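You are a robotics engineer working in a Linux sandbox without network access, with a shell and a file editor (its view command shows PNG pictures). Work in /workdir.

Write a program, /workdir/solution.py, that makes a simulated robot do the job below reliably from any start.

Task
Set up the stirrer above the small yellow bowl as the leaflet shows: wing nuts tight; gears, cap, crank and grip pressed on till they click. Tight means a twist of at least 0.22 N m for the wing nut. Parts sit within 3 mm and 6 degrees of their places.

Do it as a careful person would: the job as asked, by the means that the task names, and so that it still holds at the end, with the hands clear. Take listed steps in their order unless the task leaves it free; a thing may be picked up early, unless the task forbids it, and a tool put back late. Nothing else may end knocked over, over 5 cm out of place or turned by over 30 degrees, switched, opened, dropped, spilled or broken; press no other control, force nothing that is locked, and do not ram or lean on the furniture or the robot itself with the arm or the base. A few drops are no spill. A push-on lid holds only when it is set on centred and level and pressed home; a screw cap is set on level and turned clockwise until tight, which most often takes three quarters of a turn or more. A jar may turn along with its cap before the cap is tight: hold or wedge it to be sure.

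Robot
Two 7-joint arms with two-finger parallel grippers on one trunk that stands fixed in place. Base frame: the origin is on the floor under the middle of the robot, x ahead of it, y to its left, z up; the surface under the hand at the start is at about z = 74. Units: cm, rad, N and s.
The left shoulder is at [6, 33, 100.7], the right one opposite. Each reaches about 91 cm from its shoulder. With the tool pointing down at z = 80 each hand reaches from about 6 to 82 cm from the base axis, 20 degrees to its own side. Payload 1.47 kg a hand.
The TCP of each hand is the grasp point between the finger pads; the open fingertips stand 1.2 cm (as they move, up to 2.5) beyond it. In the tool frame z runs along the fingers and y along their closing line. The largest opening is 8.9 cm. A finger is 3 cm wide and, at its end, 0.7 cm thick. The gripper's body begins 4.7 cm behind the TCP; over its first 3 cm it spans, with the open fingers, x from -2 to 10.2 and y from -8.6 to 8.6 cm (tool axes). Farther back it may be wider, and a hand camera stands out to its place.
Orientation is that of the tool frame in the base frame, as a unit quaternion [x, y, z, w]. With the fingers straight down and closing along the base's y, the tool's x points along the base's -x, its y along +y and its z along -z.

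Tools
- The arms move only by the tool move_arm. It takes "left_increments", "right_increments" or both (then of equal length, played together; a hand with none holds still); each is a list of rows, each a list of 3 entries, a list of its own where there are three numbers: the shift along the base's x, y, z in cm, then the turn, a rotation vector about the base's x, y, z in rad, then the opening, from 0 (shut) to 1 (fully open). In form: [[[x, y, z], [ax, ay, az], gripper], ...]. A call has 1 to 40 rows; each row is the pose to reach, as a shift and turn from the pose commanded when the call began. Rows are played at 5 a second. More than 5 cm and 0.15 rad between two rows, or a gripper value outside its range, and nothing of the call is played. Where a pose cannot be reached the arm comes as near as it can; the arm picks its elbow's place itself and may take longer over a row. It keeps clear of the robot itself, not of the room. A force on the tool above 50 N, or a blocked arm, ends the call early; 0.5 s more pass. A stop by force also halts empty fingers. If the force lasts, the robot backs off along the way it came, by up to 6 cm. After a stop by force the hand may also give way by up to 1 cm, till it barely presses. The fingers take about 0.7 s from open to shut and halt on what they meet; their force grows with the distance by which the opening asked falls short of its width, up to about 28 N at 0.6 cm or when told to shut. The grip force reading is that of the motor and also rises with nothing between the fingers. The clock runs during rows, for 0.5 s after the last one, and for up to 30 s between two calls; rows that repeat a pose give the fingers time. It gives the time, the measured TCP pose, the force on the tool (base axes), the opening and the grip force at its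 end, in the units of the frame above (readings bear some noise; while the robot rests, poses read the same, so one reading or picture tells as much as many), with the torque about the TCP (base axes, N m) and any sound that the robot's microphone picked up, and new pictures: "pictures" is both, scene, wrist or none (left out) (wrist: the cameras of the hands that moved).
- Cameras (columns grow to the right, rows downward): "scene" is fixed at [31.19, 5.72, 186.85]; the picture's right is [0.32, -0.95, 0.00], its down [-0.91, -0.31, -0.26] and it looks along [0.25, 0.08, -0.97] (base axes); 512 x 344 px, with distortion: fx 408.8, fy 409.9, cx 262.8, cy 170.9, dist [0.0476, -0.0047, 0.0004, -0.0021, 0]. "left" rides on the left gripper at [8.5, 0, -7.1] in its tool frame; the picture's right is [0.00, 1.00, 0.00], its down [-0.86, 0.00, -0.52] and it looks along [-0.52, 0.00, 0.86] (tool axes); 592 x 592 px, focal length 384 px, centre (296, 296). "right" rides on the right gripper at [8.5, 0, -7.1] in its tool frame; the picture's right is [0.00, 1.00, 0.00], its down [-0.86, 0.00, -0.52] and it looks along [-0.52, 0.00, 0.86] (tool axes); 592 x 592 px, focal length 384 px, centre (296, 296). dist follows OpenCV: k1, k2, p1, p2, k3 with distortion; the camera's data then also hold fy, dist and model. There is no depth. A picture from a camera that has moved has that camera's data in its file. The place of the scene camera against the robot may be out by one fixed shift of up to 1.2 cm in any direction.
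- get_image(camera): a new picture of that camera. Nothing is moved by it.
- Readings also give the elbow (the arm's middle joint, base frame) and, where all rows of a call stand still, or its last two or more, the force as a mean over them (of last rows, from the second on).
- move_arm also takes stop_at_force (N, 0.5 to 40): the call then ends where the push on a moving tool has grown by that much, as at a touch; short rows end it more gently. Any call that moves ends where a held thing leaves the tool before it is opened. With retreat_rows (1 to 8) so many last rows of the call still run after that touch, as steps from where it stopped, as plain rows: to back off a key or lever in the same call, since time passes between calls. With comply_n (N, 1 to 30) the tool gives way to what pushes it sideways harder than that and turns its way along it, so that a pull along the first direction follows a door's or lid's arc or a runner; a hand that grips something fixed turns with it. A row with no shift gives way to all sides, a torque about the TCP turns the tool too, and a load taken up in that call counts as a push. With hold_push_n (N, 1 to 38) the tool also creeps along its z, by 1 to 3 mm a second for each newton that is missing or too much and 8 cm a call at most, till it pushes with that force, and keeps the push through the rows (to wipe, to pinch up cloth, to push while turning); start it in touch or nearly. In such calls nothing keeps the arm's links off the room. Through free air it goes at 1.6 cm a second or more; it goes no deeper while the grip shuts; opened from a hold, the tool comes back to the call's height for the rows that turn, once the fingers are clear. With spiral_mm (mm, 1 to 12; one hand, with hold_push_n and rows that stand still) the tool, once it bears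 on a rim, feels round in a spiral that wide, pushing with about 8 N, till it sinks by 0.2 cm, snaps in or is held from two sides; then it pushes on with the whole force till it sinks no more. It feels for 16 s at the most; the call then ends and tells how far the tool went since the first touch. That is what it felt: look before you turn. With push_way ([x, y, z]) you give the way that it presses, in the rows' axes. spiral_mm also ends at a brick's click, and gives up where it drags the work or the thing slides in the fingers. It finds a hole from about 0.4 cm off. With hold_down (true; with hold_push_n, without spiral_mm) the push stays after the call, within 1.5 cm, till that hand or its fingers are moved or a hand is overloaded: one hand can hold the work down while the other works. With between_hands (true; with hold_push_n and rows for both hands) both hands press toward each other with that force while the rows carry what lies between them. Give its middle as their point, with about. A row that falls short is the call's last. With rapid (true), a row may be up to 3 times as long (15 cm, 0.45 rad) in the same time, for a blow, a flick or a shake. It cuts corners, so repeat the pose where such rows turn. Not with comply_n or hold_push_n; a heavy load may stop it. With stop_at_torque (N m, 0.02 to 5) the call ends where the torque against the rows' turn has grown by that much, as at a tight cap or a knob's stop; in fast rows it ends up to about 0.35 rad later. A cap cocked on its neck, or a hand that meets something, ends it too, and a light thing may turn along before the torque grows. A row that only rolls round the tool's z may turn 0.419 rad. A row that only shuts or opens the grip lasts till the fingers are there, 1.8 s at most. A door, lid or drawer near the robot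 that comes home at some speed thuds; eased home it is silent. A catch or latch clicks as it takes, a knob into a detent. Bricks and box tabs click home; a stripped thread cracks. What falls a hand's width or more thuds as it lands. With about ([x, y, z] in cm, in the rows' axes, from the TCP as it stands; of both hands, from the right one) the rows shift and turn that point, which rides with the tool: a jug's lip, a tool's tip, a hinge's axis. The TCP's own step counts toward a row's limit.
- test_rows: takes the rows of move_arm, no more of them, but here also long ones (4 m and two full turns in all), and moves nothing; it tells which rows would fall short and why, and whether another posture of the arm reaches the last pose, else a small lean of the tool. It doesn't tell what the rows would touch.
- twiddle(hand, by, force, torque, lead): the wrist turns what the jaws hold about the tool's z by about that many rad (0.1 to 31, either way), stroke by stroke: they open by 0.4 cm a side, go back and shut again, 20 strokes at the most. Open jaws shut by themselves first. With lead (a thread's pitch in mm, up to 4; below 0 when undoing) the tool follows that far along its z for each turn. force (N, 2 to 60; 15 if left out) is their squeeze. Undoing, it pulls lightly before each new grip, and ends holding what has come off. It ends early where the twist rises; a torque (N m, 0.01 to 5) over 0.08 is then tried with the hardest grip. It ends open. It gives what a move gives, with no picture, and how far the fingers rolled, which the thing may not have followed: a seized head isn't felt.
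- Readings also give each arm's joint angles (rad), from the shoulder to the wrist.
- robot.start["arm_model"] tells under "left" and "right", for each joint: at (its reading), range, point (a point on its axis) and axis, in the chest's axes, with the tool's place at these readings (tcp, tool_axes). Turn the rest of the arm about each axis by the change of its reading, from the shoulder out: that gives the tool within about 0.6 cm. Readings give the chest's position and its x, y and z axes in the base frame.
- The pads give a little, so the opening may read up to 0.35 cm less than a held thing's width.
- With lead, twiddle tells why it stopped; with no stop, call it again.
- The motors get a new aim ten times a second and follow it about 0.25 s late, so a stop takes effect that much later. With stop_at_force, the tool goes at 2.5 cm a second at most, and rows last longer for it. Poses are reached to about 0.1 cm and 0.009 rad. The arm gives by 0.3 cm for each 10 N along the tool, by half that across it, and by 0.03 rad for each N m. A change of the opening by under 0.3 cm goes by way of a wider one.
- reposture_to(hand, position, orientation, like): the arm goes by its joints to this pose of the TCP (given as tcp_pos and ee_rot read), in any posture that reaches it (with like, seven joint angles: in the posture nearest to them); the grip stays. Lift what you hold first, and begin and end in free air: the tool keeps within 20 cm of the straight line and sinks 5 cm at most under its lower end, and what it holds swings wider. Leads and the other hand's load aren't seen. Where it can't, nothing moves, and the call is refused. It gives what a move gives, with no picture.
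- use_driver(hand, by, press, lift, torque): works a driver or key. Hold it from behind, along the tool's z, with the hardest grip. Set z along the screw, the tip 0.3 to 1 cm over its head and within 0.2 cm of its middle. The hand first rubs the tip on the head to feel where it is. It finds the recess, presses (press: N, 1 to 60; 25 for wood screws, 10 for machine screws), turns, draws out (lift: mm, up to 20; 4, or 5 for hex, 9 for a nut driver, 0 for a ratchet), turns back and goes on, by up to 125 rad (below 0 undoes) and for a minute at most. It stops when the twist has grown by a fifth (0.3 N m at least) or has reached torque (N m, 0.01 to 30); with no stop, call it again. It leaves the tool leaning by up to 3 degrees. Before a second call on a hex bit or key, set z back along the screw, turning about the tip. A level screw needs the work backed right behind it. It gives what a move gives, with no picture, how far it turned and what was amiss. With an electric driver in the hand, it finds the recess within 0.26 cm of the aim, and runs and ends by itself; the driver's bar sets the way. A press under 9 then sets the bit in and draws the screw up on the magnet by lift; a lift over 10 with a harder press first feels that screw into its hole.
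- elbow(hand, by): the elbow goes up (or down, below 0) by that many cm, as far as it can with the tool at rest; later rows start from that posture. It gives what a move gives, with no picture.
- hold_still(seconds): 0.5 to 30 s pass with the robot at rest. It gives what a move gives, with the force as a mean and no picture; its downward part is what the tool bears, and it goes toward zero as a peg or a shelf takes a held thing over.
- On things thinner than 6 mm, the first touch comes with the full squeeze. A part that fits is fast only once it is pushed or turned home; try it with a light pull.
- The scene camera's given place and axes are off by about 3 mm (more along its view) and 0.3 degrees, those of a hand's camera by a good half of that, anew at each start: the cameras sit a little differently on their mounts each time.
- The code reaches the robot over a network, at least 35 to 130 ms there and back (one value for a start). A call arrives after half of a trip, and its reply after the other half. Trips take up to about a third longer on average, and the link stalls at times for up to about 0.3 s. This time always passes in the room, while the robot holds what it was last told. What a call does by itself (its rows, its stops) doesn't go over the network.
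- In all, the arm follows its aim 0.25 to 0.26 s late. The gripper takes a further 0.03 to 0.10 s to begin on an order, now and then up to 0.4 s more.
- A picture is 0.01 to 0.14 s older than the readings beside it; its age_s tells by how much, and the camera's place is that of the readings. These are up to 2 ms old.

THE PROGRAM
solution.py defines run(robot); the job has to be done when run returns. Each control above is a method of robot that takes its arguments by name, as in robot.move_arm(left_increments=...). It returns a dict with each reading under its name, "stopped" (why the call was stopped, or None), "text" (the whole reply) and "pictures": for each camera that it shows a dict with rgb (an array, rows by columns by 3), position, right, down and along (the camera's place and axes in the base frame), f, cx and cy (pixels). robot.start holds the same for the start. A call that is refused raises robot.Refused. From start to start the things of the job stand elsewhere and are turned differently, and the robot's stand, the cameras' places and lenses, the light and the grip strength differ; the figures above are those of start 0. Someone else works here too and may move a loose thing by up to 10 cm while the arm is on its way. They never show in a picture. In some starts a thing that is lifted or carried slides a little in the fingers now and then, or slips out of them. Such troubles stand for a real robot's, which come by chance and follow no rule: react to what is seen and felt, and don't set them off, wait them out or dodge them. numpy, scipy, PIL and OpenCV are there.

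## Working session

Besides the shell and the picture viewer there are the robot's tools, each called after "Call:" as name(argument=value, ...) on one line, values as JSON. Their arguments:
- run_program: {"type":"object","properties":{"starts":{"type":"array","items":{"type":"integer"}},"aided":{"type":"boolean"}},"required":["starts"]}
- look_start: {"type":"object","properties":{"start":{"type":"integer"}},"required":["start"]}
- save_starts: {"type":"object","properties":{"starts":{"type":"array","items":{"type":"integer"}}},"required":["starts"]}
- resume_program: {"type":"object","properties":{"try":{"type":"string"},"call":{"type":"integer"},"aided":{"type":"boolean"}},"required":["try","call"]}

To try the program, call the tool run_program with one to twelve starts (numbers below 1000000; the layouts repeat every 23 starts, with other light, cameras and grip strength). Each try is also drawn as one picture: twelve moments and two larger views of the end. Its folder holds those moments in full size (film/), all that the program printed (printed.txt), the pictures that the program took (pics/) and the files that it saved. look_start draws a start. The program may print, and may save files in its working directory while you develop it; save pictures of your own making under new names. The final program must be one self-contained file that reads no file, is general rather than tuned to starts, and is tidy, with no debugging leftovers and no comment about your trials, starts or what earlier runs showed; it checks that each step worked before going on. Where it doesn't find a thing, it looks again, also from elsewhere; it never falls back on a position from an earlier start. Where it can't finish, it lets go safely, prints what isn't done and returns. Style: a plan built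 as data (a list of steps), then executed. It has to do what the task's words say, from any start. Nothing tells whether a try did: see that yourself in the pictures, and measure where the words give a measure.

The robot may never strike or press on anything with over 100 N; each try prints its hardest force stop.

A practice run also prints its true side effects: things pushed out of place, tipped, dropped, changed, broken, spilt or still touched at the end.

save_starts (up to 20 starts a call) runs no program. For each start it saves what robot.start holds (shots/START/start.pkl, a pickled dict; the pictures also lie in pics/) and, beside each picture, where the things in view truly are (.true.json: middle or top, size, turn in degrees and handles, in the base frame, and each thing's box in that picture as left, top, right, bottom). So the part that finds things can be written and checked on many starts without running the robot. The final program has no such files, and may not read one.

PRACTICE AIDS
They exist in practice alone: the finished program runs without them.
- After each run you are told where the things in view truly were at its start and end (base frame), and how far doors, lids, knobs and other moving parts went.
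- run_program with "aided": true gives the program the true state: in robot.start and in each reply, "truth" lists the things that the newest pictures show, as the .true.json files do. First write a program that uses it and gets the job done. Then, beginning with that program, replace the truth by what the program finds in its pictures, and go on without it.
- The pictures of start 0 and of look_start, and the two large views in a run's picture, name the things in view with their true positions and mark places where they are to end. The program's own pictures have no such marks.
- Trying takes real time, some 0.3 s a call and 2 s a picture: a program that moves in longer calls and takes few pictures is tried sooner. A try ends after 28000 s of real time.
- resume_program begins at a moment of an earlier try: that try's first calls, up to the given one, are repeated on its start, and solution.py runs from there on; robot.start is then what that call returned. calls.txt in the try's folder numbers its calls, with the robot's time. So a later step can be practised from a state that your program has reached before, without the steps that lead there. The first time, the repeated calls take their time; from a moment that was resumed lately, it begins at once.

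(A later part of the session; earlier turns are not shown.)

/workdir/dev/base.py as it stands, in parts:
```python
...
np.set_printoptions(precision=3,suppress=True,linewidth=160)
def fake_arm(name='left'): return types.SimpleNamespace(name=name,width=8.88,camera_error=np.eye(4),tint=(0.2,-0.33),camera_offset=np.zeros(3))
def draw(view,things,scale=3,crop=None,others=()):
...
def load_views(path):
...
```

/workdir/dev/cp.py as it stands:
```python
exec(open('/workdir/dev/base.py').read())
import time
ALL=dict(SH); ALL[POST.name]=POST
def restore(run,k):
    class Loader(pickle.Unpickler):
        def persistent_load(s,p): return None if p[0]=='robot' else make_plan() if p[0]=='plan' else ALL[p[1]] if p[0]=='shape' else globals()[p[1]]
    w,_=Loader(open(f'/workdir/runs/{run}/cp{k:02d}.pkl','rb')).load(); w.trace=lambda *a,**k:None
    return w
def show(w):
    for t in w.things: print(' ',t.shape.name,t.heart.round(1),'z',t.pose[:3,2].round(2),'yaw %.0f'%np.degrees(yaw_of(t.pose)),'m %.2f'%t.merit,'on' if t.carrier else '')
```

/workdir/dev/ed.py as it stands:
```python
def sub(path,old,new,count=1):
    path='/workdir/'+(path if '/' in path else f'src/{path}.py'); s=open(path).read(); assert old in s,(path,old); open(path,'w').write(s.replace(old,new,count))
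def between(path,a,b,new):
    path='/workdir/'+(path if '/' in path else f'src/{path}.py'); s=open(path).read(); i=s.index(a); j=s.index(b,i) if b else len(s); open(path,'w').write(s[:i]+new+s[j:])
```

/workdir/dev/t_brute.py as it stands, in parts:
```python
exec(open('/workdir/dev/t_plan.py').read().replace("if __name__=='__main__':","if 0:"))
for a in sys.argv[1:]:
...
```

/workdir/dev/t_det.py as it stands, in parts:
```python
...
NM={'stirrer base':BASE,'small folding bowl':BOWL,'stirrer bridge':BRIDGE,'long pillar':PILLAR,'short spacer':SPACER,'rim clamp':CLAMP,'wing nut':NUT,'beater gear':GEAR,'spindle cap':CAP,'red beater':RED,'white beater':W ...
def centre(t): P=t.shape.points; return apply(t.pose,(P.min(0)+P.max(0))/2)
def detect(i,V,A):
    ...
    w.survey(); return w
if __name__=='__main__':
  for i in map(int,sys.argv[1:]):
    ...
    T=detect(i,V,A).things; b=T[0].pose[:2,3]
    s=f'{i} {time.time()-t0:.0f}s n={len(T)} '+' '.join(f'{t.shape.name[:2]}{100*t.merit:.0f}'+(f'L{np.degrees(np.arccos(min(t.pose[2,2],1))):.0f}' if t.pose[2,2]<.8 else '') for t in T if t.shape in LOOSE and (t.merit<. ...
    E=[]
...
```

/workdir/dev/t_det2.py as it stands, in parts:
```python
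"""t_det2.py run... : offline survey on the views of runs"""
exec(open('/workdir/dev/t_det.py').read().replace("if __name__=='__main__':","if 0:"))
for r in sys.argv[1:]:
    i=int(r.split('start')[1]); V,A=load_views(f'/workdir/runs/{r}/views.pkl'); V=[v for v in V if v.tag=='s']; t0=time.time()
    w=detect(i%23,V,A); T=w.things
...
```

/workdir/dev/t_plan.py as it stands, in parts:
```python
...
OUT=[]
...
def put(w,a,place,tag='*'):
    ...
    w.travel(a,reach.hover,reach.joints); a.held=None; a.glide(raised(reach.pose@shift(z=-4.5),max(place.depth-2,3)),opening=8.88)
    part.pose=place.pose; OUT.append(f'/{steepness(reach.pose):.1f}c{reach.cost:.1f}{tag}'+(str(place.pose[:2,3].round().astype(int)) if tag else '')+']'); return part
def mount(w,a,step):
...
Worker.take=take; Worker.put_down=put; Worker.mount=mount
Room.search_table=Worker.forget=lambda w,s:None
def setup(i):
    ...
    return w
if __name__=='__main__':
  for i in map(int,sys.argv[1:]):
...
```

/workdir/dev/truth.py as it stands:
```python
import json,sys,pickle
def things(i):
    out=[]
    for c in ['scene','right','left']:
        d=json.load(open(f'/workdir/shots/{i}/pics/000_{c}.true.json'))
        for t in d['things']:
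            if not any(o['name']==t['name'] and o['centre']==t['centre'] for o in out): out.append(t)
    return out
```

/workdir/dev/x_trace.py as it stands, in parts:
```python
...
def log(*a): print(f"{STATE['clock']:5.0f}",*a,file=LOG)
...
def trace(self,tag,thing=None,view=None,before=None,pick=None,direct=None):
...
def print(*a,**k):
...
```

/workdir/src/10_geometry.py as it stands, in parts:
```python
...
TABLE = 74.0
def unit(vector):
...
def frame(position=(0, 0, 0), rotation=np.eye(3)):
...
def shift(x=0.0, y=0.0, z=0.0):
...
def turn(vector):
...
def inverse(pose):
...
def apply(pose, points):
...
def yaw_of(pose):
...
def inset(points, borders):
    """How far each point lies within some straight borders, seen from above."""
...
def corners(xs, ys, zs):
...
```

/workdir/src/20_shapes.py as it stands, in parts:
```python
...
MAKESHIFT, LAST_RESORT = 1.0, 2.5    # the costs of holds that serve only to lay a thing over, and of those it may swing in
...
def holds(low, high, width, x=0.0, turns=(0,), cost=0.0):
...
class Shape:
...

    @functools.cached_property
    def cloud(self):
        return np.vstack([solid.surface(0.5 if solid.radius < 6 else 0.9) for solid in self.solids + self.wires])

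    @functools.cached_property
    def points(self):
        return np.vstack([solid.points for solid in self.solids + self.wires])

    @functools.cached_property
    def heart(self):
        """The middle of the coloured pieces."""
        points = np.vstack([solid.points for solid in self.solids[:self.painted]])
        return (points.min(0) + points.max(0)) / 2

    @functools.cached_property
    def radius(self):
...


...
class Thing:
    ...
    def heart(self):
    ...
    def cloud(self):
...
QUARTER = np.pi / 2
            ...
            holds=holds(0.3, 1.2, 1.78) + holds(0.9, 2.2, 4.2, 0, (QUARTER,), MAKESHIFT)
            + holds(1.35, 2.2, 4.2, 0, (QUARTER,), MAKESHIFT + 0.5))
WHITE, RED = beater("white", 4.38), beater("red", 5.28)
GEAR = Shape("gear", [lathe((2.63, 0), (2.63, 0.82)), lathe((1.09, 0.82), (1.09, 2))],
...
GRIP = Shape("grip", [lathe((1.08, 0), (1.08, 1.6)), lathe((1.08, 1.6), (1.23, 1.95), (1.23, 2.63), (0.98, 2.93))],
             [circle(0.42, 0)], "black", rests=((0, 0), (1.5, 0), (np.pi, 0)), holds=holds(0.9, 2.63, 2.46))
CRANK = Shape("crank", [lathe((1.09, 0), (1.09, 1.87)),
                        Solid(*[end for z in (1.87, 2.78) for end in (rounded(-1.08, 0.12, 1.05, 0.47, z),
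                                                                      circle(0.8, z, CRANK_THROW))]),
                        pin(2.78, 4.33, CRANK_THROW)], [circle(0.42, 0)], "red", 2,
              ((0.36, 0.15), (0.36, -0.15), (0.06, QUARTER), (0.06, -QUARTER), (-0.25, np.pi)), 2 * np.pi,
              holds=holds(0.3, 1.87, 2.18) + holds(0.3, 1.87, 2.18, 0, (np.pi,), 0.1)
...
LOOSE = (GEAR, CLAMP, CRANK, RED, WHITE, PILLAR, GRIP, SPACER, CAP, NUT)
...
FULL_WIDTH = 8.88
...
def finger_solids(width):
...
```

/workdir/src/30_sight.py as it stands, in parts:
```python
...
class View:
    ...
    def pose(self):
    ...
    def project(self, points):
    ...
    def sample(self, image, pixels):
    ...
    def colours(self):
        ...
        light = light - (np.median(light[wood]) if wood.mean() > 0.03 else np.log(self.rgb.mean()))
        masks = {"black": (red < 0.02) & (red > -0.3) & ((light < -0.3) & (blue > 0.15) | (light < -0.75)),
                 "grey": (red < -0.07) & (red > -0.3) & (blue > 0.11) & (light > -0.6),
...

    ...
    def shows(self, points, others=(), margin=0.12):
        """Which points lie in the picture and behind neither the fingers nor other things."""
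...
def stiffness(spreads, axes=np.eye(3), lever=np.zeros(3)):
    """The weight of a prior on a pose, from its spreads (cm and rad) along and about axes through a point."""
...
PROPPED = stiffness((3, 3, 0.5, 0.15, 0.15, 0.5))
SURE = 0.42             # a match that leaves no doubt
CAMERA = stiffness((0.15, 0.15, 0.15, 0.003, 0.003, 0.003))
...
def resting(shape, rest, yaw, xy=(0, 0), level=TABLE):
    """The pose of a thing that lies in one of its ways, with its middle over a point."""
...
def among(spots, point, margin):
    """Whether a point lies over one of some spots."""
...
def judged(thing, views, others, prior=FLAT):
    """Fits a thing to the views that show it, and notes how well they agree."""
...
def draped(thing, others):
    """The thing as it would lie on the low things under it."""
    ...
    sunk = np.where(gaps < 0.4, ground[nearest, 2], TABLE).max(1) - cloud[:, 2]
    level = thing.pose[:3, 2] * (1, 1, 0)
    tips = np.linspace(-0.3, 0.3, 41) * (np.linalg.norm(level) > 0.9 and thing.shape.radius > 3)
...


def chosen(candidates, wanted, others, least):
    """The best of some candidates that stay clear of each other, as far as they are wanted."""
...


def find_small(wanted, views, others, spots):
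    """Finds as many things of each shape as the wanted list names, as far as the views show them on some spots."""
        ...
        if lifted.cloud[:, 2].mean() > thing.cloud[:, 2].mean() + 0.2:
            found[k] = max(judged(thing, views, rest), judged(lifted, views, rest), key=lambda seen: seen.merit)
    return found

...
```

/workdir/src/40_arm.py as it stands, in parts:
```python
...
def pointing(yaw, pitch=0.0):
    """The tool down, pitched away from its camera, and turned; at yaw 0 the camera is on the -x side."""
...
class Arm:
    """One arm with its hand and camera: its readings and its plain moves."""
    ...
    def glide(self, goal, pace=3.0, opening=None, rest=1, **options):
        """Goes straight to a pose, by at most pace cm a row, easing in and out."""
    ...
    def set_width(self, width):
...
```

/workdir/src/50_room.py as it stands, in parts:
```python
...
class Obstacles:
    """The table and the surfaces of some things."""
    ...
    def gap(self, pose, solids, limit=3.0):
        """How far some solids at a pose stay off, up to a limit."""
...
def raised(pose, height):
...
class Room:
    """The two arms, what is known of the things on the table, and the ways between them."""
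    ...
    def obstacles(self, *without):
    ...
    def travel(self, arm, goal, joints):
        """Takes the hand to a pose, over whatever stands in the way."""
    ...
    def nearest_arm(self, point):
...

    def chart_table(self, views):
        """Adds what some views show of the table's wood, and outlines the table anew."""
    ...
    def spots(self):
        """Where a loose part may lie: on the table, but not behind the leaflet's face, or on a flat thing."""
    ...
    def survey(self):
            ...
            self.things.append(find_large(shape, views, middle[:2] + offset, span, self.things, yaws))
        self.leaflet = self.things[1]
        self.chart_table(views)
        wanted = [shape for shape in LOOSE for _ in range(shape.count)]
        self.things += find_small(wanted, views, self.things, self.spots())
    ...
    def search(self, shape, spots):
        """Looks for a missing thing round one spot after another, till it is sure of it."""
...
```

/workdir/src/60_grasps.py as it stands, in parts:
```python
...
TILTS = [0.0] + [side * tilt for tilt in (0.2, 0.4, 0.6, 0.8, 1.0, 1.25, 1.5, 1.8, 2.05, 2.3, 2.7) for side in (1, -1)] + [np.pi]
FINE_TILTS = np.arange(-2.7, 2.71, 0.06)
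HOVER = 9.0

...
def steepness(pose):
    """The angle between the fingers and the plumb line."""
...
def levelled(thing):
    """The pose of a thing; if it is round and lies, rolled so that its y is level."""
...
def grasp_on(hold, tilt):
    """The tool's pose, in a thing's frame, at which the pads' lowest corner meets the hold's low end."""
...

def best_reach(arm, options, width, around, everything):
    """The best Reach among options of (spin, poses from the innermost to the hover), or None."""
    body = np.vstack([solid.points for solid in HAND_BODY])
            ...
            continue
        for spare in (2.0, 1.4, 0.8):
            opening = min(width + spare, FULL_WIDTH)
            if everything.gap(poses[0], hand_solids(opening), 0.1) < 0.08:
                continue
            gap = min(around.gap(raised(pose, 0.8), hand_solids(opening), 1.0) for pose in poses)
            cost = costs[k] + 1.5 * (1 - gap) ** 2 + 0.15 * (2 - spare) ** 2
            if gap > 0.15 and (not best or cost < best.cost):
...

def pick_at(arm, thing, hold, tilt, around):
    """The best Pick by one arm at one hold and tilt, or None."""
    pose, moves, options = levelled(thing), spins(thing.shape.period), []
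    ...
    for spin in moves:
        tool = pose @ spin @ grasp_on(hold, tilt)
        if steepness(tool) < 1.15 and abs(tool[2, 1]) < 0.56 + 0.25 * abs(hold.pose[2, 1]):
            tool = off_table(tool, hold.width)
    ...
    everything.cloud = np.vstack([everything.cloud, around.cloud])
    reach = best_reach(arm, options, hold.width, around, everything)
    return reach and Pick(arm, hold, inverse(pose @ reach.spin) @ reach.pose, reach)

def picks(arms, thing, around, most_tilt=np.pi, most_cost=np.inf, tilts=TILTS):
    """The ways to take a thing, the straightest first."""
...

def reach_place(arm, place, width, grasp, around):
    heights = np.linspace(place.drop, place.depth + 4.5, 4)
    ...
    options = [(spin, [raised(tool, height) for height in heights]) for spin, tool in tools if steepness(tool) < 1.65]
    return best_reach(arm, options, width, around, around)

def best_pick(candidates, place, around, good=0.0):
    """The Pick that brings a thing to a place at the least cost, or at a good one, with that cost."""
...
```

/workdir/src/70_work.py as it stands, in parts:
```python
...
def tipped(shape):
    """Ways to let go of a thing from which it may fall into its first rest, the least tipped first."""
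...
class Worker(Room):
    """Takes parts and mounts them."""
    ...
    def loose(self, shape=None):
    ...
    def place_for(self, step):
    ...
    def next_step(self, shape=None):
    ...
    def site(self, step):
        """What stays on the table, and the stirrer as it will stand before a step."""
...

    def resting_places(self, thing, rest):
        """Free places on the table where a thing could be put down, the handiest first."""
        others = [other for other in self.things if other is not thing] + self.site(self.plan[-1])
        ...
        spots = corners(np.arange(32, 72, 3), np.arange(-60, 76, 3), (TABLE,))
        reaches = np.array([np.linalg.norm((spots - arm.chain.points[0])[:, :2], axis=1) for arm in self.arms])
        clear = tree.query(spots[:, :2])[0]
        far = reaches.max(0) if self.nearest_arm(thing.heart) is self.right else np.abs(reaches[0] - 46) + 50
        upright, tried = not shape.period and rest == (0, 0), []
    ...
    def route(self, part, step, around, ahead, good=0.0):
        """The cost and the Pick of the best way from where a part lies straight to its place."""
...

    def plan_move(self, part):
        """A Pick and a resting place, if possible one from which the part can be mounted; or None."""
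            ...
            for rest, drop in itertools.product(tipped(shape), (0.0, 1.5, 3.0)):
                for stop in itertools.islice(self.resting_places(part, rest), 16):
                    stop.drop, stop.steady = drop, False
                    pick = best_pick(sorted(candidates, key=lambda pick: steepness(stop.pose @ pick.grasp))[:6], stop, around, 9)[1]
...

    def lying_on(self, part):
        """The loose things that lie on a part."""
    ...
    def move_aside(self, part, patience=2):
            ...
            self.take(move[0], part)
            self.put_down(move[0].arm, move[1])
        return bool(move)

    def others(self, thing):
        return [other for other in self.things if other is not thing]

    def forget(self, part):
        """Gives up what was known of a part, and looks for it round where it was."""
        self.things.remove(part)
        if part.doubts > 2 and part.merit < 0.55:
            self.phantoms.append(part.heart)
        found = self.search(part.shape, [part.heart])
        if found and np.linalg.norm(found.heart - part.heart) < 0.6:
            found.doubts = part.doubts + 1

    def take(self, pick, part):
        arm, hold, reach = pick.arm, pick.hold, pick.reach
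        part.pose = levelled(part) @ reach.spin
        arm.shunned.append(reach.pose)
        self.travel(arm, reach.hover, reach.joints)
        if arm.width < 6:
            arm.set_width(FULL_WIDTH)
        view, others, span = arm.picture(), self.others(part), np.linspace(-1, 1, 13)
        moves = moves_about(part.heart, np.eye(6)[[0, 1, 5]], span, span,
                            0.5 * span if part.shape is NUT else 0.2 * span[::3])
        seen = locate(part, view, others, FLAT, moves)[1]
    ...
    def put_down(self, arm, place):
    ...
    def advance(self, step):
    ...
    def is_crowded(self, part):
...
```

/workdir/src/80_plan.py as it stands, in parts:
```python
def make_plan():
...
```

```bash
cd /workdir; export OMP_NUM_THREADS=1 OPENBLAS_NUM_THREADS=1; cat > /tmp/e2.py <<'EOF'
from ed import *
between('30_sight','    @functools.cached_property\n    def colours','        masks = {"black"','''    @functools.cached_property
    def tones(self):
        """The logarithms of red against green, of blue against green, and of green."""
        logs = np.log(cv2.GaussianBlur(self.rgb, (0, 0), 0.7) + 4)
        return np.dstack([logs[..., 0] - logs[..., 1], logs[..., 2] - logs[..., 1], logs[..., 1]])

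    @functools.cached_property
    def colours(self):
        """Masks of the colours, judged against the table's wood."""
        wood = (np.abs(self.tones[..., :2] - self.arm.tint) < (0.12, 0.15)).all(-1) & (self.tones[..., 2] > 3.8)
        red, blue, light = np.moveaxis(self.tones, -1, 0)
        tint = np.median(self.tones[wood, :2], 0) if wood.mean() > 0.15 else self.arm.tint
        red, blue = red - tint[0], blue - tint[1]
        light = light - (np.median(light[wood]) if wood.mean() > 0.03 else np.log(self.rgb.mean()))
''')
sub('50_room','''    def chart_table(self, views):''','''    def learn_tints(self, views):
        """Takes each camera's colour cast from the bare wood on both sides of the base."""
        wood = self.base.pose[:3, 3] + corners(np.arange(-14, 8), np.r_[-42:-17, 18:43], (0,))
        for arm in {view.arm for view in views}:
            arm.tint = np.median(np.vstack([view.sample(view.tones, view.project(wood)[None])[0, view.shows(wood, self.things), :2]
                                            for view in views if view.arm is arm]), 0)

    def chart_table(self, views):''')
sub('50_room','''        self.leaflet = self.things[1]
''','''        self.leaflet = self.things[1]
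        self.learn_tints(views)
''')
EOF
PYTHONPATH=dev python /tmp/e2.py
cat > dev/t_det3.py <<'EOF'
"""t_det3.py run... : the survey of some runs again, against the truth of their layouts"""
exec(open('/workdir/dev/t_det.py').read().split("if __name__")[0].replace("def fake","def fake"))
class FA(types.SimpleNamespace): __hash__=object.__hash__; __eq__=object.__eq__
_fa=fake_arm
def fake_arm(name='left'): return FA(**vars(_fa(name)))
Room.trace=lambda *a,**k:None
for r in sys.argv[1:]:
    i=int(r.split('start')[1])%23; V,A=load_views(f'/workdir/runs/{r}/views.pkl'); V=[v for v in V if v.tag=='s']; t0=time.time()
    w=detect(i,V,A); T=w.things
    s=f'{r[4:]} L{i} n={len(T)} '+' '.join(f'{x:.2f}' for a in w.arms for x in a.tint)+' '+' '.join(f'{t.shape.name[:2]}{100*t.merit:.0f}' for t in T if t.shape in LOOSE and t.merit<.5)
    for g in truth(i):
        if g['name'] not in NM: continue
        c=[centre(t)-g['centre'] for t in T if t.shape is NM[g['name']]]
        e=min(c,key=np.linalg.norm) if c else np.ones(3)*99
        if np.linalg.norm(e)>.3: s+=f' !{g["name"]}{e.round(1)}'
    print(s,flush=True)
EOF
sed -i 's/^def fake_arm(name=.left.): return types.SimpleNamespace(/class FA(types.SimpleNamespace): __hash__=object.__hash__; __eq__=object.__eq__\ndef fake_arm(name="left"): return FA(/' dev/base.py
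cd runs; A=$(ls -d 025_* 022_*); B=$(ls -d 024_*); cd ..; (timeout 570 python dev/t_det3.py $(ls runs | grep 025_) > /tmp/p1.txt 2>&1 & timeout 570 python dev/t_det3.py $B > /tmp/p2.txt 2>&1; wait); cat /tmp/p1.txt /tmp/p2.txt
```

```text
start100 L8 n=21 0.22 -0.37 0.18 -0.32 
start102 L10 n=21 0.20 -0.29 0.16 -0.24 wi48 wi43
start105 L13 n=21 0.26 -0.33 0.20 -0.29 
start114 L22 n=21 0.23 -0.31 0.19 -0.28 
start92 L0 n=21 0.27 -0.36 0.21 -0.31 gr45
start94 L2 n=21 0.08 -0.25 0.16 -0.27 
start96 L4 n=21 0.20 -0.34 0.23 -0.32 wi47
start99 L7 n=21 0.29 -0.39 0.33 -0.37 
start73 L4 n=21 0.26 -0.36 0.26 -0.33 
start74 L5 n=21 0.19 -0.35 0.19 -0.34 wi49
start75 L6 n=21 0.16 -0.29 0.17 -0.27 wi43
start80 L11 n=21 0.17 -0.27 0.16 -0.25 wi49
start82 L13 n=21 0.16 -0.32 0.17 -0.28 
start86 L17 n=21 0.21 -0.35 0.25 -0.33 wi41
start89 L20 n=21 0.27 -0.34 0.21 -0.31 
start91 L22 n=21 0.26 -0.42 0.21 -0.36 
```

```bash
cd /workdir; export OMP_NUM_THREADS=1 OPENBLAS_NUM_THREADS=1; cat > /tmp/e3.py <<'EOF'
from ed import *
between('30_sight','    level = thing.pose[:3, 2] * (1, 1, 0)','def chosen','''    middle, slopes = cloud.mean(0), corners(*[np.linspace(-0.5, 0.5, 41)] * 2, (0,))
    lifts = (sunk - slopes @ (cloud - middle).T).max(1) + 0.1 * np.linalg.norm(slopes, axis=1)
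    change = frame(middle + Z * lifts.min()) @ turn(np.cross(slopes[lifts.argmin()], Z)) @ frame(-middle)
    return Thing(thing.shape, change @ thing.pose)


''')
sub('30_sight','''            found[k] = max(judged(thing, views, rest), judged(lifted, views, rest), key=lambda seen: seen.merit)''',
'''            found[k] = max(judged(thing, views, rest), judged(lifted, views, rest, DRAPED), key=lambda seen: seen.merit)''')
sub('30_sight','''SURE = 0.42 ''','''DRAPED = stiffness((3, 3, 0.05, 0.05, 0.05, 0.5))
SURE = 0.42 ''')
# shallower grasps
sub('60_grasps','''FINE_TILTS = np.arange(-2.7, 2.71, 0.06)
''','''STYLES = [(tilt, 0.0) for tilt in TILTS]        # the tilts of the fingers, each with how far they stay back
ODD_STYLES = ([(tilt, 0.0) for tilt in np.arange(-2.7, 2.71, 0.06)],
              *([(tilt, back) for tilt in TILTS] for back in (0.4, 0.8, 1.2)))
''')
sub('60_grasps','''def pick_at(arm, thing, hold, tilt, around):
    """The best Pick by one arm at one hold and tilt, or None."""''','''def pick_at(arm, thing, hold, tilt, short, around):
    """The best Pick by one arm at one hold and tilt, with the fingers so far short of their full depth; or None."""''')
sub('60_grasps','''        tool = pose @ spin @ grasp_on(hold, tilt)
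''','''        tool = pose @ spin @ grasp_on(hold, tilt) @ shift(z=-short)
''')
between('60_grasps','def picks(','def reach_place','''def picks(arms, thing, around, most_tilt=np.pi, most_cost=np.inf, styles=STYLES):
    """The ways to take a thing, the straightest first."""
    for (tilt, short), hold, arm in itertools.product(styles, thing.shape.holds, arms):
        pick = abs(tilt) <= most_tilt and hold.cost < most_cost and pick_at(arm, thing, hold, tilt, short, around)
        if pick:
            yield pick


''')
sub('70_work','''    def resting_places(self, thing, rest):
        """Free places on the table where a thing could be put down, the handiest first."""''','''    def resting_places(self, arm, thing, rest):
        """Free places on the table where an arm could put a thing down, the handiest first."""''')
sub('70_work','''        reaches = np.array([np.linalg.norm((spots - arm.chain.points[0])[:, :2], axis=1) for arm in self.arms])
''','''        reaches = np.array([np.linalg.norm((spots - each.chain.points[0])[:, :2], axis=1) for each in self.arms])
''')
sub('70_work','if self.nearest_arm(thing.heart) is self.right else','if arm is self.right else')
sub('70_work','self.resting_places(part, rest), 16):\n                    stop.drop = drop','self.resting_places(arm, part, rest), 16):\n                    stop.drop = drop')
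between('70_work','    def plan_move','    def lying_on','''    def moves(self, part, candidates, around, rest, count, drop=None):
        """Picks and resting places by which a part comes to lie in one way, or is dropped from it."""
        for arm in dict.fromkeys(pick.arm for pick in candidates):
            own = [pick for pick in candidates if pick.arm is arm]
            for stop in itertools.islice(self.resting_places(arm, part, rest), count):
                if drop is None:
                    pick = best_pick(own[:24], stop, around, 2.5)[1]
                else:
                    stop.drop, stop.steady = drop, False
                    pick = best_pick(sorted(own, key=lambda pick: steepness(stop.pose @ pick.grasp))[:6], stop, around, 9)[1]
                if pick:
                    yield pick, stop

    def plan_move(self, part):
        """A Pick and a resting place, if possible one from which the part can be mounted; or None."""
        around, step, shape = self.obstacles(part), self.next_step(part.shape), part.shape
        candidates = []
        for styles in STYLES, *ODD_STYLES:
            candidates = candidates or sorted(picks(self.arms, part, around, styles=styles), key=lambda pick: pick.cost)
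        ahead, mountable, others = Obstacles(self.site(step)), [], []
        present = min(shape.rests, key=lambda rest: np.linalg.norm((resting(shape, rest, 0) - levelled(part))[2, :3]))
        for rest in dict.fromkeys([shape.rests[0], present]):
            for pick, stop in self.moves(part, candidates, around, rest, 24):
                there = Thing(shape, stop.pose)
                ready = self.route(there, step, around, ahead, 3.0)[0] < 3.0
                if ready and not self.is_crowded(there):
                    return pick, stop
                (mountable if ready else others).append((pick, stop))
        tips = itertools.product(tipped(shape), (0.0, 1.5, 3.0)) if part.pose[2, 2] < 0.5 and not shape.wires else ()
        dropped = (move for rest, drop in tips for move in self.moves(part, candidates, around, rest, 16, drop))
        farther = (move for rest in shape.rests for move in self.moves(part, candidates, around, rest, 100))
        return next(itertools.chain(mountable, dropped, others, farther), None)

''')
EOF
PYTHONPATH=dev python /tmp/e3.py; grep -n "FINE_TILTS\|resting_places" src/*.py
cat > /tmp/t.py <<'EOF'
exec(open('/workdir/dev/cp.py').read())
w=restore('025_start114',16); w.things.remove(w.loose(GRIP)[0])
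V,A=load_views('/workdir/runs/025_start114/search8.pkl')
for v in V: v.arm.camera_error=getattr(w,v.arm.name).camera_error
F=find_small([GRIP],V,w.things,w.spots()); 
for t in F: print(t.shape.name,t.heart.round(2),t.pose[:3,2].round(2),t.merit,np.degrees(yaw_of(t.pose)))
w.things+=F; part=F[0]; around=w.obstacles(part)
for tl in STYLES,*ODD_STYLES:
    P=list(picks(w.arms,part,around,styles=tl)); print(len(P),[(p.arm.name[0],round(float(p.cost),2),round(steepness(p.reach.pose),2)) for p in P][:6])
t0=time.time(); m=w.plan_move(part); print(m and (m[0].cost,m[1].pose[:3,3],m[1].steady),time.time()-t0)
w=restore('025_start105',15); part=w.loose(CRANK)[0]
t0=time.time(); m=w.plan_move(part); print(m and (m[0].cost,m[1].pose[:3,3]),time.time()-t0)
EOF
python /tmp/t.py;  python dev/t_det3.py 024_start75 $(ls runs | grep -E '_start(21|12|58|67)$' | tail -4)
```

```text
src/70_work.py:120:    def resting_places(self, arm, thing, rest):
src/70_work.py:148:            for stop in itertools.islice(self.resting_places(arm, part, rest), count):
src/70_work.py:609:                for stop in itertools.islice(self.resting_places(arm, part, rest), 16):
grip [ 63.67 -24.77  75.64] [0.92 0.14 0.37] 0.6916171775970279 -27.283466528462466
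0 []
0 []
3 [('r', 0.1, 0.19), ('r', 0.06, 0.06), ('r', 0.15, 0.31)]
5 [('r', 0.04, 0.06), ('r', 0.89, 0.4), ('r', 0.14, 0.31), ('l', 1.57, 0.66), ('l', 1.46, 0.66)]
8 [('r', 0.54, 0.4), ('r', 0.14, 0.31), ('l', 1.05, 0.66), ('r', 2.05, 0.8), ('l', 0.94, 0.66), ('r', 2.03, 0.8)]
(np.float64(0.0584990619447429), array([44., -9., 74.]), True) 2.97660493850708
(np.float64(0.6386348756415497), array([32.313, -5.792, 74.413])) 0.866896390914917
start75 L6 n=21 0.16 -0.29 0.17 -0.27 wi43
start12 L12 n=21 0.27 -0.36 0.20 -0.31 wi20 !wing nut[14.6 26.9 -0. ]
start21 L21 n=21 0.25 -0.34 0.18 -0.28 wi48 !red beater[-0.1 -0.3  0. ] !white beater[ 0.   0.2 -0.3]
start58 L12 n=21 0.25 -0.41 0.20 -0.36 wi0 !wing nut[14.6 26.8  0. ]
start67 L21 n=21 0.23 -0.37 0.21 -0.33 wi43
```

```bash
cd /workdir; export OMP_NUM_THREADS=1 OPENBLAS_NUM_THREADS=1; cat > /tmp/e4.py <<'EOF'
from ed import *
between('30_sight','    found = chosen([thing for thing in candidates if among(spots, thing.heart, 0.8)]','def overlap','''    candidates = [thing for thing in candidates if among(spots, thing.heart, 0.8)]
    for _ in range(2):
        found = chosen(candidates, wanted, others, 0.3)[0]
        for thing in found:
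            rest = others + [other for other in found if other is not thing]
            lifted = draped(thing, rest)
            if lifted.cloud[:, 2].mean() > thing.cloud[:, 2].mean() + 0.2:
                best = max(judged(thing, views, rest), judged(lifted, views, rest, DRAPED), key=lambda seen: seen.merit)
                thing.pose, thing.merit = best.pose, best.merit
    return found


''')
EOF
PYTHONPATH=dev python /tmp/e4.py; python dev/t_det3.py $(ls runs | grep -E '_start(21|12|58)$' | tail -3) &
cat > dev/t_mc.py <<'EOF'
"""t_mc.py seed count : drops a step's part at random and plans on from there"""
exec(open('/workdir/dev/t_plan.py').read().split("if __name__")[0])
exec(open('/workdir/dev/cp.py').read().split('\n',1)[1])
Room.trace=lambda *a,**k:None
RUNS=[r for r in sorted(os.listdir('/workdir/runs')) if r[:3] in('022','024','025') and os.path.exists(f'/workdir/runs/{r}/cp16.pkl')]
def case(seed):
    rng=np.random.default_rng(seed); run=RUNS[rng.integers(len(RUNS))]; k=int(rng.integers(1,17))
    w=restore(run,k); w.cleared=[]; w.robot=types.SimpleNamespace(Refused=KeyError); w.plan=make_plan(); step=w.plan[k]
    for a in w.arms: a.shunned=[]
    if not w.loose(step.shape): return None
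    part=w.loose(step.shape)[0]; goal=w.place_for(step).pose[:3,3]; others=w.others(part)
    tall=cKDTree(np.vstack([o.cloud[(o.cloud[:,2]>TABLE+1.7)&(o.cloud[:,2]<TABLE+6)] for o in others]+[o.cloud for o in others if o.shape in LOOSE]))
    for _ in range(200):
        u=rng.uniform(0,1); xy=(part.heart*(1-u)+goal*u)[:2]+rng.normal(0,4,2)
        rest=step.shape.rests[rng.integers(len(step.shape.rests))]
        if step.shape.wires: rest=step.shape.rests[0]
        t=Thing(step.shape,resting(step.shape,rest,rng.uniform(0,6.3),xy))
        inbowl=np.linalg.norm(xy-w.base.pose[:2,3])<9
        if inbowl: t=Thing(step.shape,resting(step.shape,rest,rng.uniform(0,6.3),w.base.pose[:2,3]+(xy-w.base.pose[:2,3])*.45,TABLE+1.7))
        else:
            d=draped(t,others)
            if d.cloud[:,2].mean()>t.cloud[:,2].mean()+.2: t=d
        if inset(t.cloud,w.borders).min()>1 and tall.query(t.cloud)[0].min()>.35 and apply(inverse(w.leaflet.pose),t.cloud)[np.abs(apply(inverse(w.leaflet.pose),t.cloud)[:,1])<21,0].max(initial=-1)<0: break
    else: return None
    part.pose=t.pose
    return w,step,part,f'{seed} {run[4:]} {step.name} r{step.shape.rests.index(rest)} {"BOWL" if inbowl else ""} {apply(inverse(w.base.pose),part.heart).round(1)}'
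if __name__=='__main__':
  n=bad=0; T0=time.time()
  for seed in range(int(sys.argv[1]),int(sys.argv[1])+int(sys.argv[2])):
    c=case(seed)
    if time.time()-T0>520: break
    if not c: continue
    w,step,part,s=c; OUT.clear(); n+=1
    for _ in range(6):
        try: w.advance(step)
        except Trouble as e: OUT.append(f'!!{e}'); break
        if step.name in w.mounted: break
    if step.name not in w.mounted: bad+=1; print(s,''.join(OUT)[-110:],flush=True)
  print(bad,'of',n)
EOF
wait; (timeout 570 python dev/t_mc.py 0 150 > /tmp/p1.txt 2>&1 & timeout 570 python dev/t_mc.py 1000 150 > /tmp/p2.txt 2>&1; wait); cat /tmp/p1.txt /tmp/p2.txt | cut -c1-150
```

```text
start12 L12 n=20 0.27 -0.36 0.20 -0.31  !wing nut[14.6 26.9 -0. ]
start21 L21 n=21 0.25 -0.34 0.18 -0.28 wi48 !red beater[-0.1 -0.3  0. ] !white beater[ 0.   0.2 -0.3]
start58 L12 n=20 0.25 -0.41 0.20 -0.36  !wing nut[14.6 26.8  0. ]
Still running in the background as job /tmp/bash_jobs.1000/a70e51a37ca2 (pid 9908).
```

```bash
cat /tmp/p1.txt /tmp/p2.txt | cut -c1-150; ps aux | grep t_mc | head -3
```

```text
6 start74 right wing nut r3  [-38.5 -17.7   0.9] !!there is no way to take the wing nut
13 start92 cap r0 BOWL [-0.3 -1.5  2.4] !!there is no way to take the cap
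28 start89 cap r0 BOWL [-2.   1.4  2.4] !!there is no way to take the cap
38 start58 left wing nut r0  [-14.7   1.5   2.5] !!there is no way to take the wing nut
39 start99 right wing nut r3  [-19.9  -6.9   0.9] !!there is no way to take the wing nut
55 start99 cap r1  [ 8.5 -3.1  2. ] !!there is no way to take the cap
61 start74 right spacer r0  [-9.5 -2.6  2.5] !!there is no way to take the spacer
63 start75 right wing nut r1  [-12.4   6.9   2.2] !!there is no way to take the wing nut
93 start99 grip r2  [-12.1  -4.4   2.9] !!there is no way to take the grip
95 start74 right wing nut r2  [-14.2 -10.3   0.9] !!there is no way to take the wing nut
99 start99 right wing nut r4  [-13.4  -6.4   1.9] !!there is no way to take the wing nut
100 start100 cap r1  [-6.4 -9.5  0.8] !!there is no way to take the cap
101 start64 grip r1 BOWL [-0.1  2.9  2.9] !!there is no way to take the grip
104 start91 cap r1  [-4.6  9.6  0.8] !!there is no way to take the cap
108 start46 cap r2  [-11.4  -6.2   2.1] !!there is no way to take the cap
125 start74 cap r1  [-10.    9.5   0.8] !!there is no way to take the cap
1000 start55 right wing nut r2  [-20.1  -2.2   0.9] !!there is no way to take the wing nut
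1005 start74 right pillar r1  [-12.6   1.3   2.5] !!there is no way to take the pillar
1018 start92 white beater r0  [10.7  4.1  3.3] !!there is no way to take the white beater
1020 start114 white beater r0  [ 3.8 -9.7  2. ] !!there is no way to take the white beater
1024 start82 right spacer r1  [-10.   -0.4   2.4] !!there is no way to take the spacer
1029 start82 cap r0  [-11.6  -3.1   2.1] !!there is no way to take the cap
1033 start86 cap r0 BOWL [-0.4 -0.7  2.4] !!there is no way to take the cap
1039 start80 cap r2  [-21.5  -5.9   1.5] !!there is no way to take the cap
1044 start58 left pillar r0 BOWL [2.4 1.2 5.8] !!there is no way to take the wing nut
1068 start47 cap r1  [-9.5  7.   2.2] !!there is no way to take the cap
1071 start91 right rim clamp r0  [-13.3  -4.4   1.9] !!there is no way to take the rim clamp
1073 start74 right spacer r1  [-11.1   4.2   2.3] !!there is no way to take the spacer
1079 start48 grip r1  [-12.3   4.2   2.6] !!there is no way to take the grip
1090 start64 red beater r0  [ 6.8 -9.6  2. ] !!there is no way to take the red beater
14 of 121
agent     9920  0.0  0.0   7696  3180 ?        S    02:03   0:00 timeout 570 python dev/t_mc.py 0 150
agent    10095  0.0  0.0   4320  2624 ?        S    02:12   0:00 grep t_mc
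```

```bash
cd /workdir; export OMP_NUM_THREADS=1 OPENBLAS_NUM_THREADS=1; tail -1 /tmp/p1.txt; cat > dev/t_drops.py <<'EOF'
import glob,re,numpy as np
for p in sorted(glob.glob('/workdir/runs/02*/log.txt')):
    L=open(p).read().split('\n'); base=None
    for i,l in enumerate(L):
        m=re.search(r'T stirrer base \[([-\d.]+), ([-\d.]+)',l)
        if m: base=np.array([float(m[1]),float(m[2])])
        if 'slipped out' in l:
            before=[x for x in L[:i] if ' route ' in x][-1]; closed=[x for x in L[:i] if ' closed ' in x][-1]
            name=re.search(r'the (.*) slipped',l)[1]
            after=[x for x in L[i:] if ' route' in x][:1]
            at=lambda x:np.array(re.search(r'at \[(.*)\]',x)[1].split(),float)
            print(p.split('/')[-2][4:],name,int(l.split()[0])-int(closed.split()[0]),'s', (at(before)[:2]-base).round() if base is not None else '',(at(after[0])[:2]-base).round() if after and base is not None else '', at(after[0])[2] if after else '')
EOF
python dev/t_drops.py
```

```text
125 start74 cap r1  [-10.    9.5   0.8] !!there is no way to take the cap
start33 pillar 5 s [-19. -40.] [-20. -40.] 74.0
start38 bowl 4 s [-10.  40.] [-12.  55.] 74.0
start42 spacer 5 s [  8. -51.] [ 24. -38.] 75.1
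start42 red beater 6 s [12. 34.] [10. 54.] 76.0
start46 wing nut 4 s [ -5. -43.] [-11. -26.] 74.0
start46 red beater 1 s [ 5. 43.] [ 5. 43.] 76.0
start46 red beater 6 s [ 5. 43.] [ 6. 44.] 76.0
start48 cap 5 s [-20. -44.] [  4. -26.] 74.8
start48 cap 6 s [-10. -34.] [  4. -40.] 75.4
start49 red beater 5 s [ 6. 52.] [-7. 40.] 76.0
start49 cap 6 s [-12. -50.] [13.  4.] 74.8
start55 pillar 1 s [  4. -32.] [ -8. -44.] 74.0
start58 gear 4 s [-13. -38.] [  1. -47.] 74.0
start73 bridge 2 s [12. 50.] [12. 49.] 74.0
start114 spacer 4 s [-21. -12.] [ -5. -21.] 74.0
start114 white beater 3 s [20. 29.] [18. 29.] 76.0
start114 grip 4 s [-12. -47.]  
start92 pillar 1 s [ -7. -28.] [ -7. -28.] 74.0
start96 bridge 3 s [-15.   5.] [-15.   6.] 74.0
start96 pillar 3 s [ -9. -56.] [ -8. -41.] 74.0
start96 red beater 5 s [17. 27.] [12. 34.] 76.0
start96 crank 4 s [ -0. -40.] [-12. -35.] 75.1
```

```bash
cd /workdir; export OMP_NUM_THREADS=1 OPENBLAS_NUM_THREADS=1; cat > /tmp/t.py <<'EOF'
exec(open('/workdir/dev/t_mc.py').read().rsplit("if __name__",1)[0])
for seed in 6,39,95,1000,1039:
    w,step,part,s=case(seed); around=w.obstacles(part)
    print(s,part.heart.round(),'gap',cKDTree(around.cloud).query(part.cloud)[0].min().round(1),[len(list(picks(w.arms,part,around,styles=tl))) for tl in (STYLES,*ODD_STYLES)],'free',len(list(picks(w.arms,part,Obstacles([])))),flush=True)
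EOF
python /tmp/t.py
```

```text
6 start74 right wing nut r3  [-38.5 -17.7   0.9] [70. -8. 75.] gap 8.5 [0, 0, 0, 0, 0] free 0
39 start99 right wing nut r3  [-19.9  -6.9   0.9] [58. -4. 75.] gap 0.4 [0, 0, 0, 0, 0] free 0
95 start74 right wing nut r2  [-14.2 -10.3   0.9] [63. 16. 75.] gap 1.1 [0, 0, 0, 0, 0] free 0
1000 start55 right wing nut r2  [-20.1  -2.2   0.9] [62. -4. 75.] gap 2.1 [0, 0, 0, 0, 0] free 0
1039 start80 cap r2  [-21.5  -5.9   1.5] [56. -7. 75.] gap 0.1 [0, 0, 0, 1, 3] free 10
```

```bash
cd /workdir; export OMP_NUM_THREADS=1 OPENBLAS_NUM_THREADS=1; cat > /tmp/e5.py <<'EOF'
from ed import *
sub('20_shapes','''            + holds(1.35, 2.2, 4.2, 0, (QUARTER,), MAKESHIFT + 0.5))''','''            + holds(1.35, 2.2, 4.2, 0, (QUARTER,), MAKESHIFT + 0.5)
            + holds(0.9, 2.2, 4.05, 0, (QUARTER - 0.36, QUARTER + 0.36), MAKESHIFT + 0.3))''')
EOF
PYTHONPATH=dev python /tmp/e5.py
cat > dev/t_rests.py <<'EOF'
"""t_rests.py step... : every rest of a step's part at some free places"""
exec(open('/workdir/dev/t_mc.py').read().rsplit("if __name__",1)[0])
for k in map(int,sys.argv[1:]):
    shape=make_plan()[k].shape
    for r,rest in enumerate(shape.rests):
        s=''; t0=time.time()
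        for xy,yaw in itertools.product(((30,-25),(70,-22)),(0.3,1.9,3.5,5.0)):
            w=restore('025_start102',k); w.cleared=[]; w.robot=types.SimpleNamespace(Refused=KeyError); w.plan=make_plan(); step=w.plan[k]
            part=w.loose(shape)[0]; w.things=[t for t in w.things if t is part or t.carrier or not t.shape.holds]
            part.pose=resting(shape,rest,yaw,xy); OUT.clear()
            for n in range(5):
                try: w.advance(step)
                except Trouble as e: break
                if step.name in w.mounted: break
            s+=str(n) if step.name in w.mounted else 'X'
        print(shape.name,r,s,f'{time.time()-t0:.0f}s',flush=True)
EOF
(timeout 560 python dev/t_rests.py 8 1 3 5 > /tmp/p1.txt 2>&1 & timeout 560 python dev/t_rests.py 12 14 15 16 10 > /tmp/p2.txt 2>&1; wait); cat /tmp/p1.txt /tmp/p2.txt | cut -c1-150
```

```text
wing nut 0 11111111 21s
wing nut 1 21221112 27s
wing nut 2 21211112 27s
wing nut 3 21211112 25s
wing nut 4 X2222222 33s
pillar 0 00000000 13s
pillar 1 00001111 22s
rim clamp 0 00000110 13s
rim clamp 1 01101111 19s
spacer 0 00000000 8s
spacer 1 00000000 8s
gear 0 00000000 7s
gear 1 11111111 50s
gear 2 11111111 43s
gear 3 00101100 16s
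cap 0 00000000 7s
cap 1 11111111 31s
cap 2 22222222 51s
crank 0 00001000 9s
crank 1 00001001 10s
crank 2 111X1111 35s
crank 3 1XX11111 32s
crank 4 22222222 75s
grip 0 00000000 4s
grip 1 11X11111 26s
grip 2 11111111 51s
white beater 0 00000000 18s
white beater 1 00000000 9s
```

```bash
cd /workdir; export OMP_NUM_THREADS=1 OPENBLAS_NUM_THREADS=1; cat > /tmp/t.py <<'EOF'
exec(open('/workdir/dev/t_mc.py').read().rsplit("if __name__",1)[0])
for k,r,yaw in (8,4,.3),(15,2,5.),(15,3,1.9),(15,3,3.5),(16,1,3.5):
    shape=make_plan()[k].shape
    w=restore('025_start102',k); w.cleared=[]; w.robot=types.SimpleNamespace(Refused=KeyError); w.plan=make_plan(); step=w.plan[k]
    part=w.loose(shape)[0]; w.things=[t for t in w.things if t is part or t.carrier or not t.shape.holds]
    part.pose=resting(shape,shape.rests[r],yaw,(30,-25)); OUT.clear()
    for n in range(5):
        try: w.advance(step)
        except Trouble as e: OUT.append(str(e)); break
        if step.name in w.mounted: break
    print(''.join(OUT),flush=True)
EOF
python /tmp/t.py
```

```text
there is no way to take the wing nut
[cra2l 0.2c1.2!glide/1.2c2.0*[32 67]]there is no way to take the crank
[cra3l 0.2c1.2/1.1c2.4*[36 -4]]there is no way to take the crank
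[cra3l 0.3c1.2/1.1c2.5*[36 -4]]there is no way to take the crank
[gri0l 0.3c0.6there is no clear way
```

```bash
cd /workdir; export OMP_NUM_THREADS=1 OPENBLAS_NUM_THREADS=1; cat > /tmp/e6.py <<'EOF'
from ed import *
s=open('src/60_grasps.py').read().rstrip('\n')+'\n'
s+='''

def slides(thing, around, borders):
    """Level shifts that bring a thing into the open without its meeting anything, each with its cost."""
    solids, plan = thing.shape.solids + thing.shape.wires, cKDTree(around.cloud[:, :2])
    for yaw in np.arange(12) * np.pi / 6:
        steps = np.outer(np.arange(15), turn(Z * yaw)[:3, 0])
        gaps = np.array([around.gap(frame(step + 0.4 * Z) @ thing.pose, solids, 0.1) for step in steps])
        free = np.cumprod(gaps > gaps[0] - 0.1) * [inset(thing.cloud + step, borders).min() > 4 for step in steps]
        rooms = np.array([min(plan.query((thing.cloud + step)[:, :2])[0].min(), 4) for step in steps])
        costs = np.where(free * np.arange(15) > 2, 0.08 * np.arange(15) - 0.5 * rooms, np.inf)
        if np.isfinite(costs.min()):
            yield costs.min(), steps[costs.argmin()]


def reach_behind(arm, thing, step, around):
    """The best Reach from which the fingertips push a thing along a level step, or None."""
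    way, cloud, options = unit(step), thing.cloud, []
    fingertips = np.vstack([solid.points for solid in finger_solids(0.0)[:2]])
    for quarters, pitch in itertools.product(range(4), (0, 0.4, -0.4, 0.8, -0.8, 1.1, -1.1)):
        tool = pointing(math.atan2(way[1], way[0]) + quarters * QUARTER, pitch)
        tool = frame(cloud.mean(0) - apply(tool, fingertips).mean(0)) @ tool
        points = apply(tool, fingertips)
        tool = frame(way * ((cloud @ way).min() - (points @ way).max() - 0.6)
                     + Z * (cloud[:, 2].min() - points[:, 2].min() + 0.3)) @ tool
        path = [frame(share * step - 0.5 * Z) @ tool for share in (0.25, 0.5, 0.75, 1)]
        options.append((np.eye(4), [tool, *path, tool @ shift(z=-4), tool @ shift(z=-HOVER)]))
    everything = Obstacles([thing])
    everything.cloud = np.vstack([everything.cloud, around.cloud])
    return best_reach(arm, options, (0.0,), around, everything)


'''
open('src/60_grasps.py','w').write(s)
sub('60_grasps','''def best_reach(arm, options, width, around, everything):
    """The best Reach among options of (spin, poses from the innermost to the hover), or None."""''','''def openings_for(width):
    """The openings with which the fingers may pass a thing's width, the best first."""
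    return [min(width + spare, FULL_WIDTH) for spare in (2.0, 1.4, 0.8)]


def best_reach(arm, options, openings, around, everything):
    """The best Reach among options of (spin, poses from the innermost to the hover), or None."""''')
sub('60_grasps','''        for spare in (2.0, 1.4, 0.8):
            opening = min(width + spare, FULL_WIDTH)
''','''        for opening in openings:
''')
sub('60_grasps','0.15 * (2 - spare) ** 2','0.15 * (openings[0] - opening) ** 2')
sub('60_grasps','best_reach(arm, options, hold.width, around','best_reach(arm, options, openings_for(hold.width), around')
sub('60_grasps','best_reach(arm, options, width, around, around)','best_reach(arm, options, openings_for(width), around, around)')
sub('70_work','''            self.put_down(move[0].arm, move[1])
        return bool(move)
''','''            self.put_down(move[0].arm, move[1])
        return bool(move) or self.push_out(part)

    def push_out(self, part):
        """Pushes a part that cannot be gripped into the open with the fingertips; whether there is a way to."""
        around, pushes = self.obstacles(part), []
        for (cost, step), arm in itertools.product(slides(part, around, self.borders), self.arms):
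            reach = part.shape.colour and reach_behind(arm, part, step, around)
            if reach:
                pushes.append((cost + reach.cost, arm, reach, step))
        if pushes:
            _, arm, reach, step = min(pushes, key=lambda push: push[0])
            self.trace(f"push {part.shape.name} {arm.name} {step.round(1)} steep {steepness(reach.pose):.1f}")
            arm.shunned.append(reach.pose)
            arm.set_width(0)
            self.travel(arm, reach.hover, reach.joints)
            arm.glide(reach.pose, pace=0.5, stop_at_force=4)
            if not arm.stopped:
                arm.glide(frame(step) @ reach.pose, pace=0.5, stop_at_force=4)
                part.pose = frame((arm.pose - reach.pose)[:3, 3]) @ part.pose
            arm.glide(arm.pose @ shift(z=-HOVER), pace=1.5)
            arm.glide(raised(arm.pose, 3), opening=FULL_WIDTH)
            self.forget(part)
        return bool(pushes)
''')
sub('dev/t_plan.py',"    part.pose=place.pose; OUT","    part.pose=place.pose if place.steady else resting(part.shape,part.shape.rests[0],yaw_of(place.pose),place.pose[:2,3]); OUT")
sub('dev/t_plan.py',"Room.search_table=Worker.forget=lambda w,s:None","""Room.search_table=lambda w,s:None
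def fg(w,part):
    low=part.cloud[:,2].min(); part.pose=raised(part.pose,TABLE-low); d=draped(part,w.others(part))
    if np.linalg.norm((part.heart-w.base.pose[:3,3])[:2])<6: part.pose=raised(part.pose,low-TABLE)
    elif d.cloud[:,2].mean()>part.cloud[:,2].mean()+.2: part.pose=d.pose
    OUT.append(f'>{apply(inverse(w.base.pose),part.heart).round()}')
Worker.forget=fg; Arm.set_width=lambda a,x:setattr(a,'width',x)""")
EOF
PYTHONPATH=dev python /tmp/e6.py
cat > /tmp/t.py <<'EOF'
exec(open('/workdir/dev/t_mc.py').read().rsplit("if __name__",1)[0])
for seed in map(int,sys.argv[1:]):
    w,step,part,s=case(seed); OUT.clear(); t0=time.time()
    for n in range(6):
        try: w.advance(step)
        except Trouble as e: OUT.append('!!'+str(e)[:12]); break
        if step.name in w.mounted: break
    print(s,re.sub(r'\[[a-z]{3}\d[^\]]*\]+','T',''.join(OUT)),f'{time.time()-t0:.0f}s',flush=True)
EOF
(timeout 560 python /tmp/t.py 6 38 39 55 61 63 93 95 99 100 104 108 125 > /tmp/p1.txt 2>&1 & timeout 560 python /tmp/t.py 1000 1005 1018 1020 1024 1029 1039 1044 1068 1071 1073 1079 1090 > /tmp/p2.txt 2>&1; wait); cat /tmp/p1.txt /tmp/p2.txt | cut -c1-150
```

```text
6 start74 right wing nut r3  [-38.5 -17.7   0.9] TT 2s
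38 start58 left wing nut r0  [-14.7   1.5   2.5] TT 4s
39 start99 right wing nut r3  [-19.9  -6.9   0.9] !glide!glide>[-20. -13.   1.]TT 8s
55 start99 cap r1  [ 8.5 -3.1  2. ] >[ 8. -3.  2.]!!there is no  8s
61 start74 right spacer r0  [-9.5 -2.6  2.5] >[-9. -3.  3.]!!there is no  26s
63 start75 right wing nut r1  [-12.4   6.9   2.2] >[-6. 15.  1.]>[-9. 14.  1.]>[-7. 16.  1.]TT 28s
93 start99 grip r2  [-12.1  -4.4   2.9] >[-10.  -2.   3.]>[-10.  -2.   3.]!!there is no  16s
95 start74 right wing nut r2  [-14.2 -10.3   0.9] >[-10. -13.   1.]TT 6s
99 start99 right wing nut r4  [-13.4  -6.4   1.9] >[-10. -14.   1.]TT 15s
100 start100 cap r1  [-6.4 -9.5  0.8] >[-3. -9.  1.]>[-0. -9.  1.]>[-0. -9.  1.]!!there is no  8s
104 start91 cap r1  [-4.6  9.6  0.8] >[ 4. 15.  1.]TT 7s
108 start46 cap r2  [-11.4  -6.2   2.1] !glide!glide>[-12. -12.   1.]TT 12s
125 start74 cap r1  [-10.    9.5   0.8] >[-20.   9.   1.]TT 7s
1000 start55 right wing nut r2  [-20.1  -2.2   0.9] TT 3s
1005 start74 right pillar r1  [-12.6   1.3   2.5] >[-10.  -0.   2.]>[-8. -3.  2.]>[-8. -3.  2.]!!there is no  101s
1018 start92 white beater r0  [10.7  4.1  3.3] >[11.  4.  3.]!!there is no  38s
1020 start114 white beater r0  [ 3.8 -9.7  2. ] >[  7. -10.   2.]>[  7. -10.   2.]!!there is no  55s
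1024 start82 right spacer r1  [-10.   -0.4   2.4] >[-10.  -0.   2.]!!there is no  14s
1029 start82 cap r0  [-11.6  -3.1   2.1] >[-9. -2.  2.]>[-9. -2.  2.]!!there is no  30s
1039 start80 cap r2  [-21.5  -5.9   1.5] >[-22.   0.   1.]TT 19s
1044 start58 left pillar r0 BOWL [2.4 1.2 5.8] >[12.  2.  3.]!!there is no  11s
1068 start47 cap r1  [-9.5  7.   2.2] >[-4. 14.  1.]TT 12s
1071 start91 right rim clamp r0  [-13.3  -4.4   1.9] >[-10.  -4.   2.]>[-8. -3.  2.]>[-8. -3.  2.]!!there is no  44s
1073 start74 right spacer r1  [-11.1   4.2   2.3] >[-10.   2.   2.]>[-8. -1.  2.]>[-8. -1.  2.]!!there is no  41s
1079 start48 grip r1  [-12.3   4.2   2.6] >[-21.  -2.   1.]TT 12s
1090 start64 red beater r0  [ 6.8 -9.6  2. ] >[  7. -10.   2.]!!there is no  21s
```

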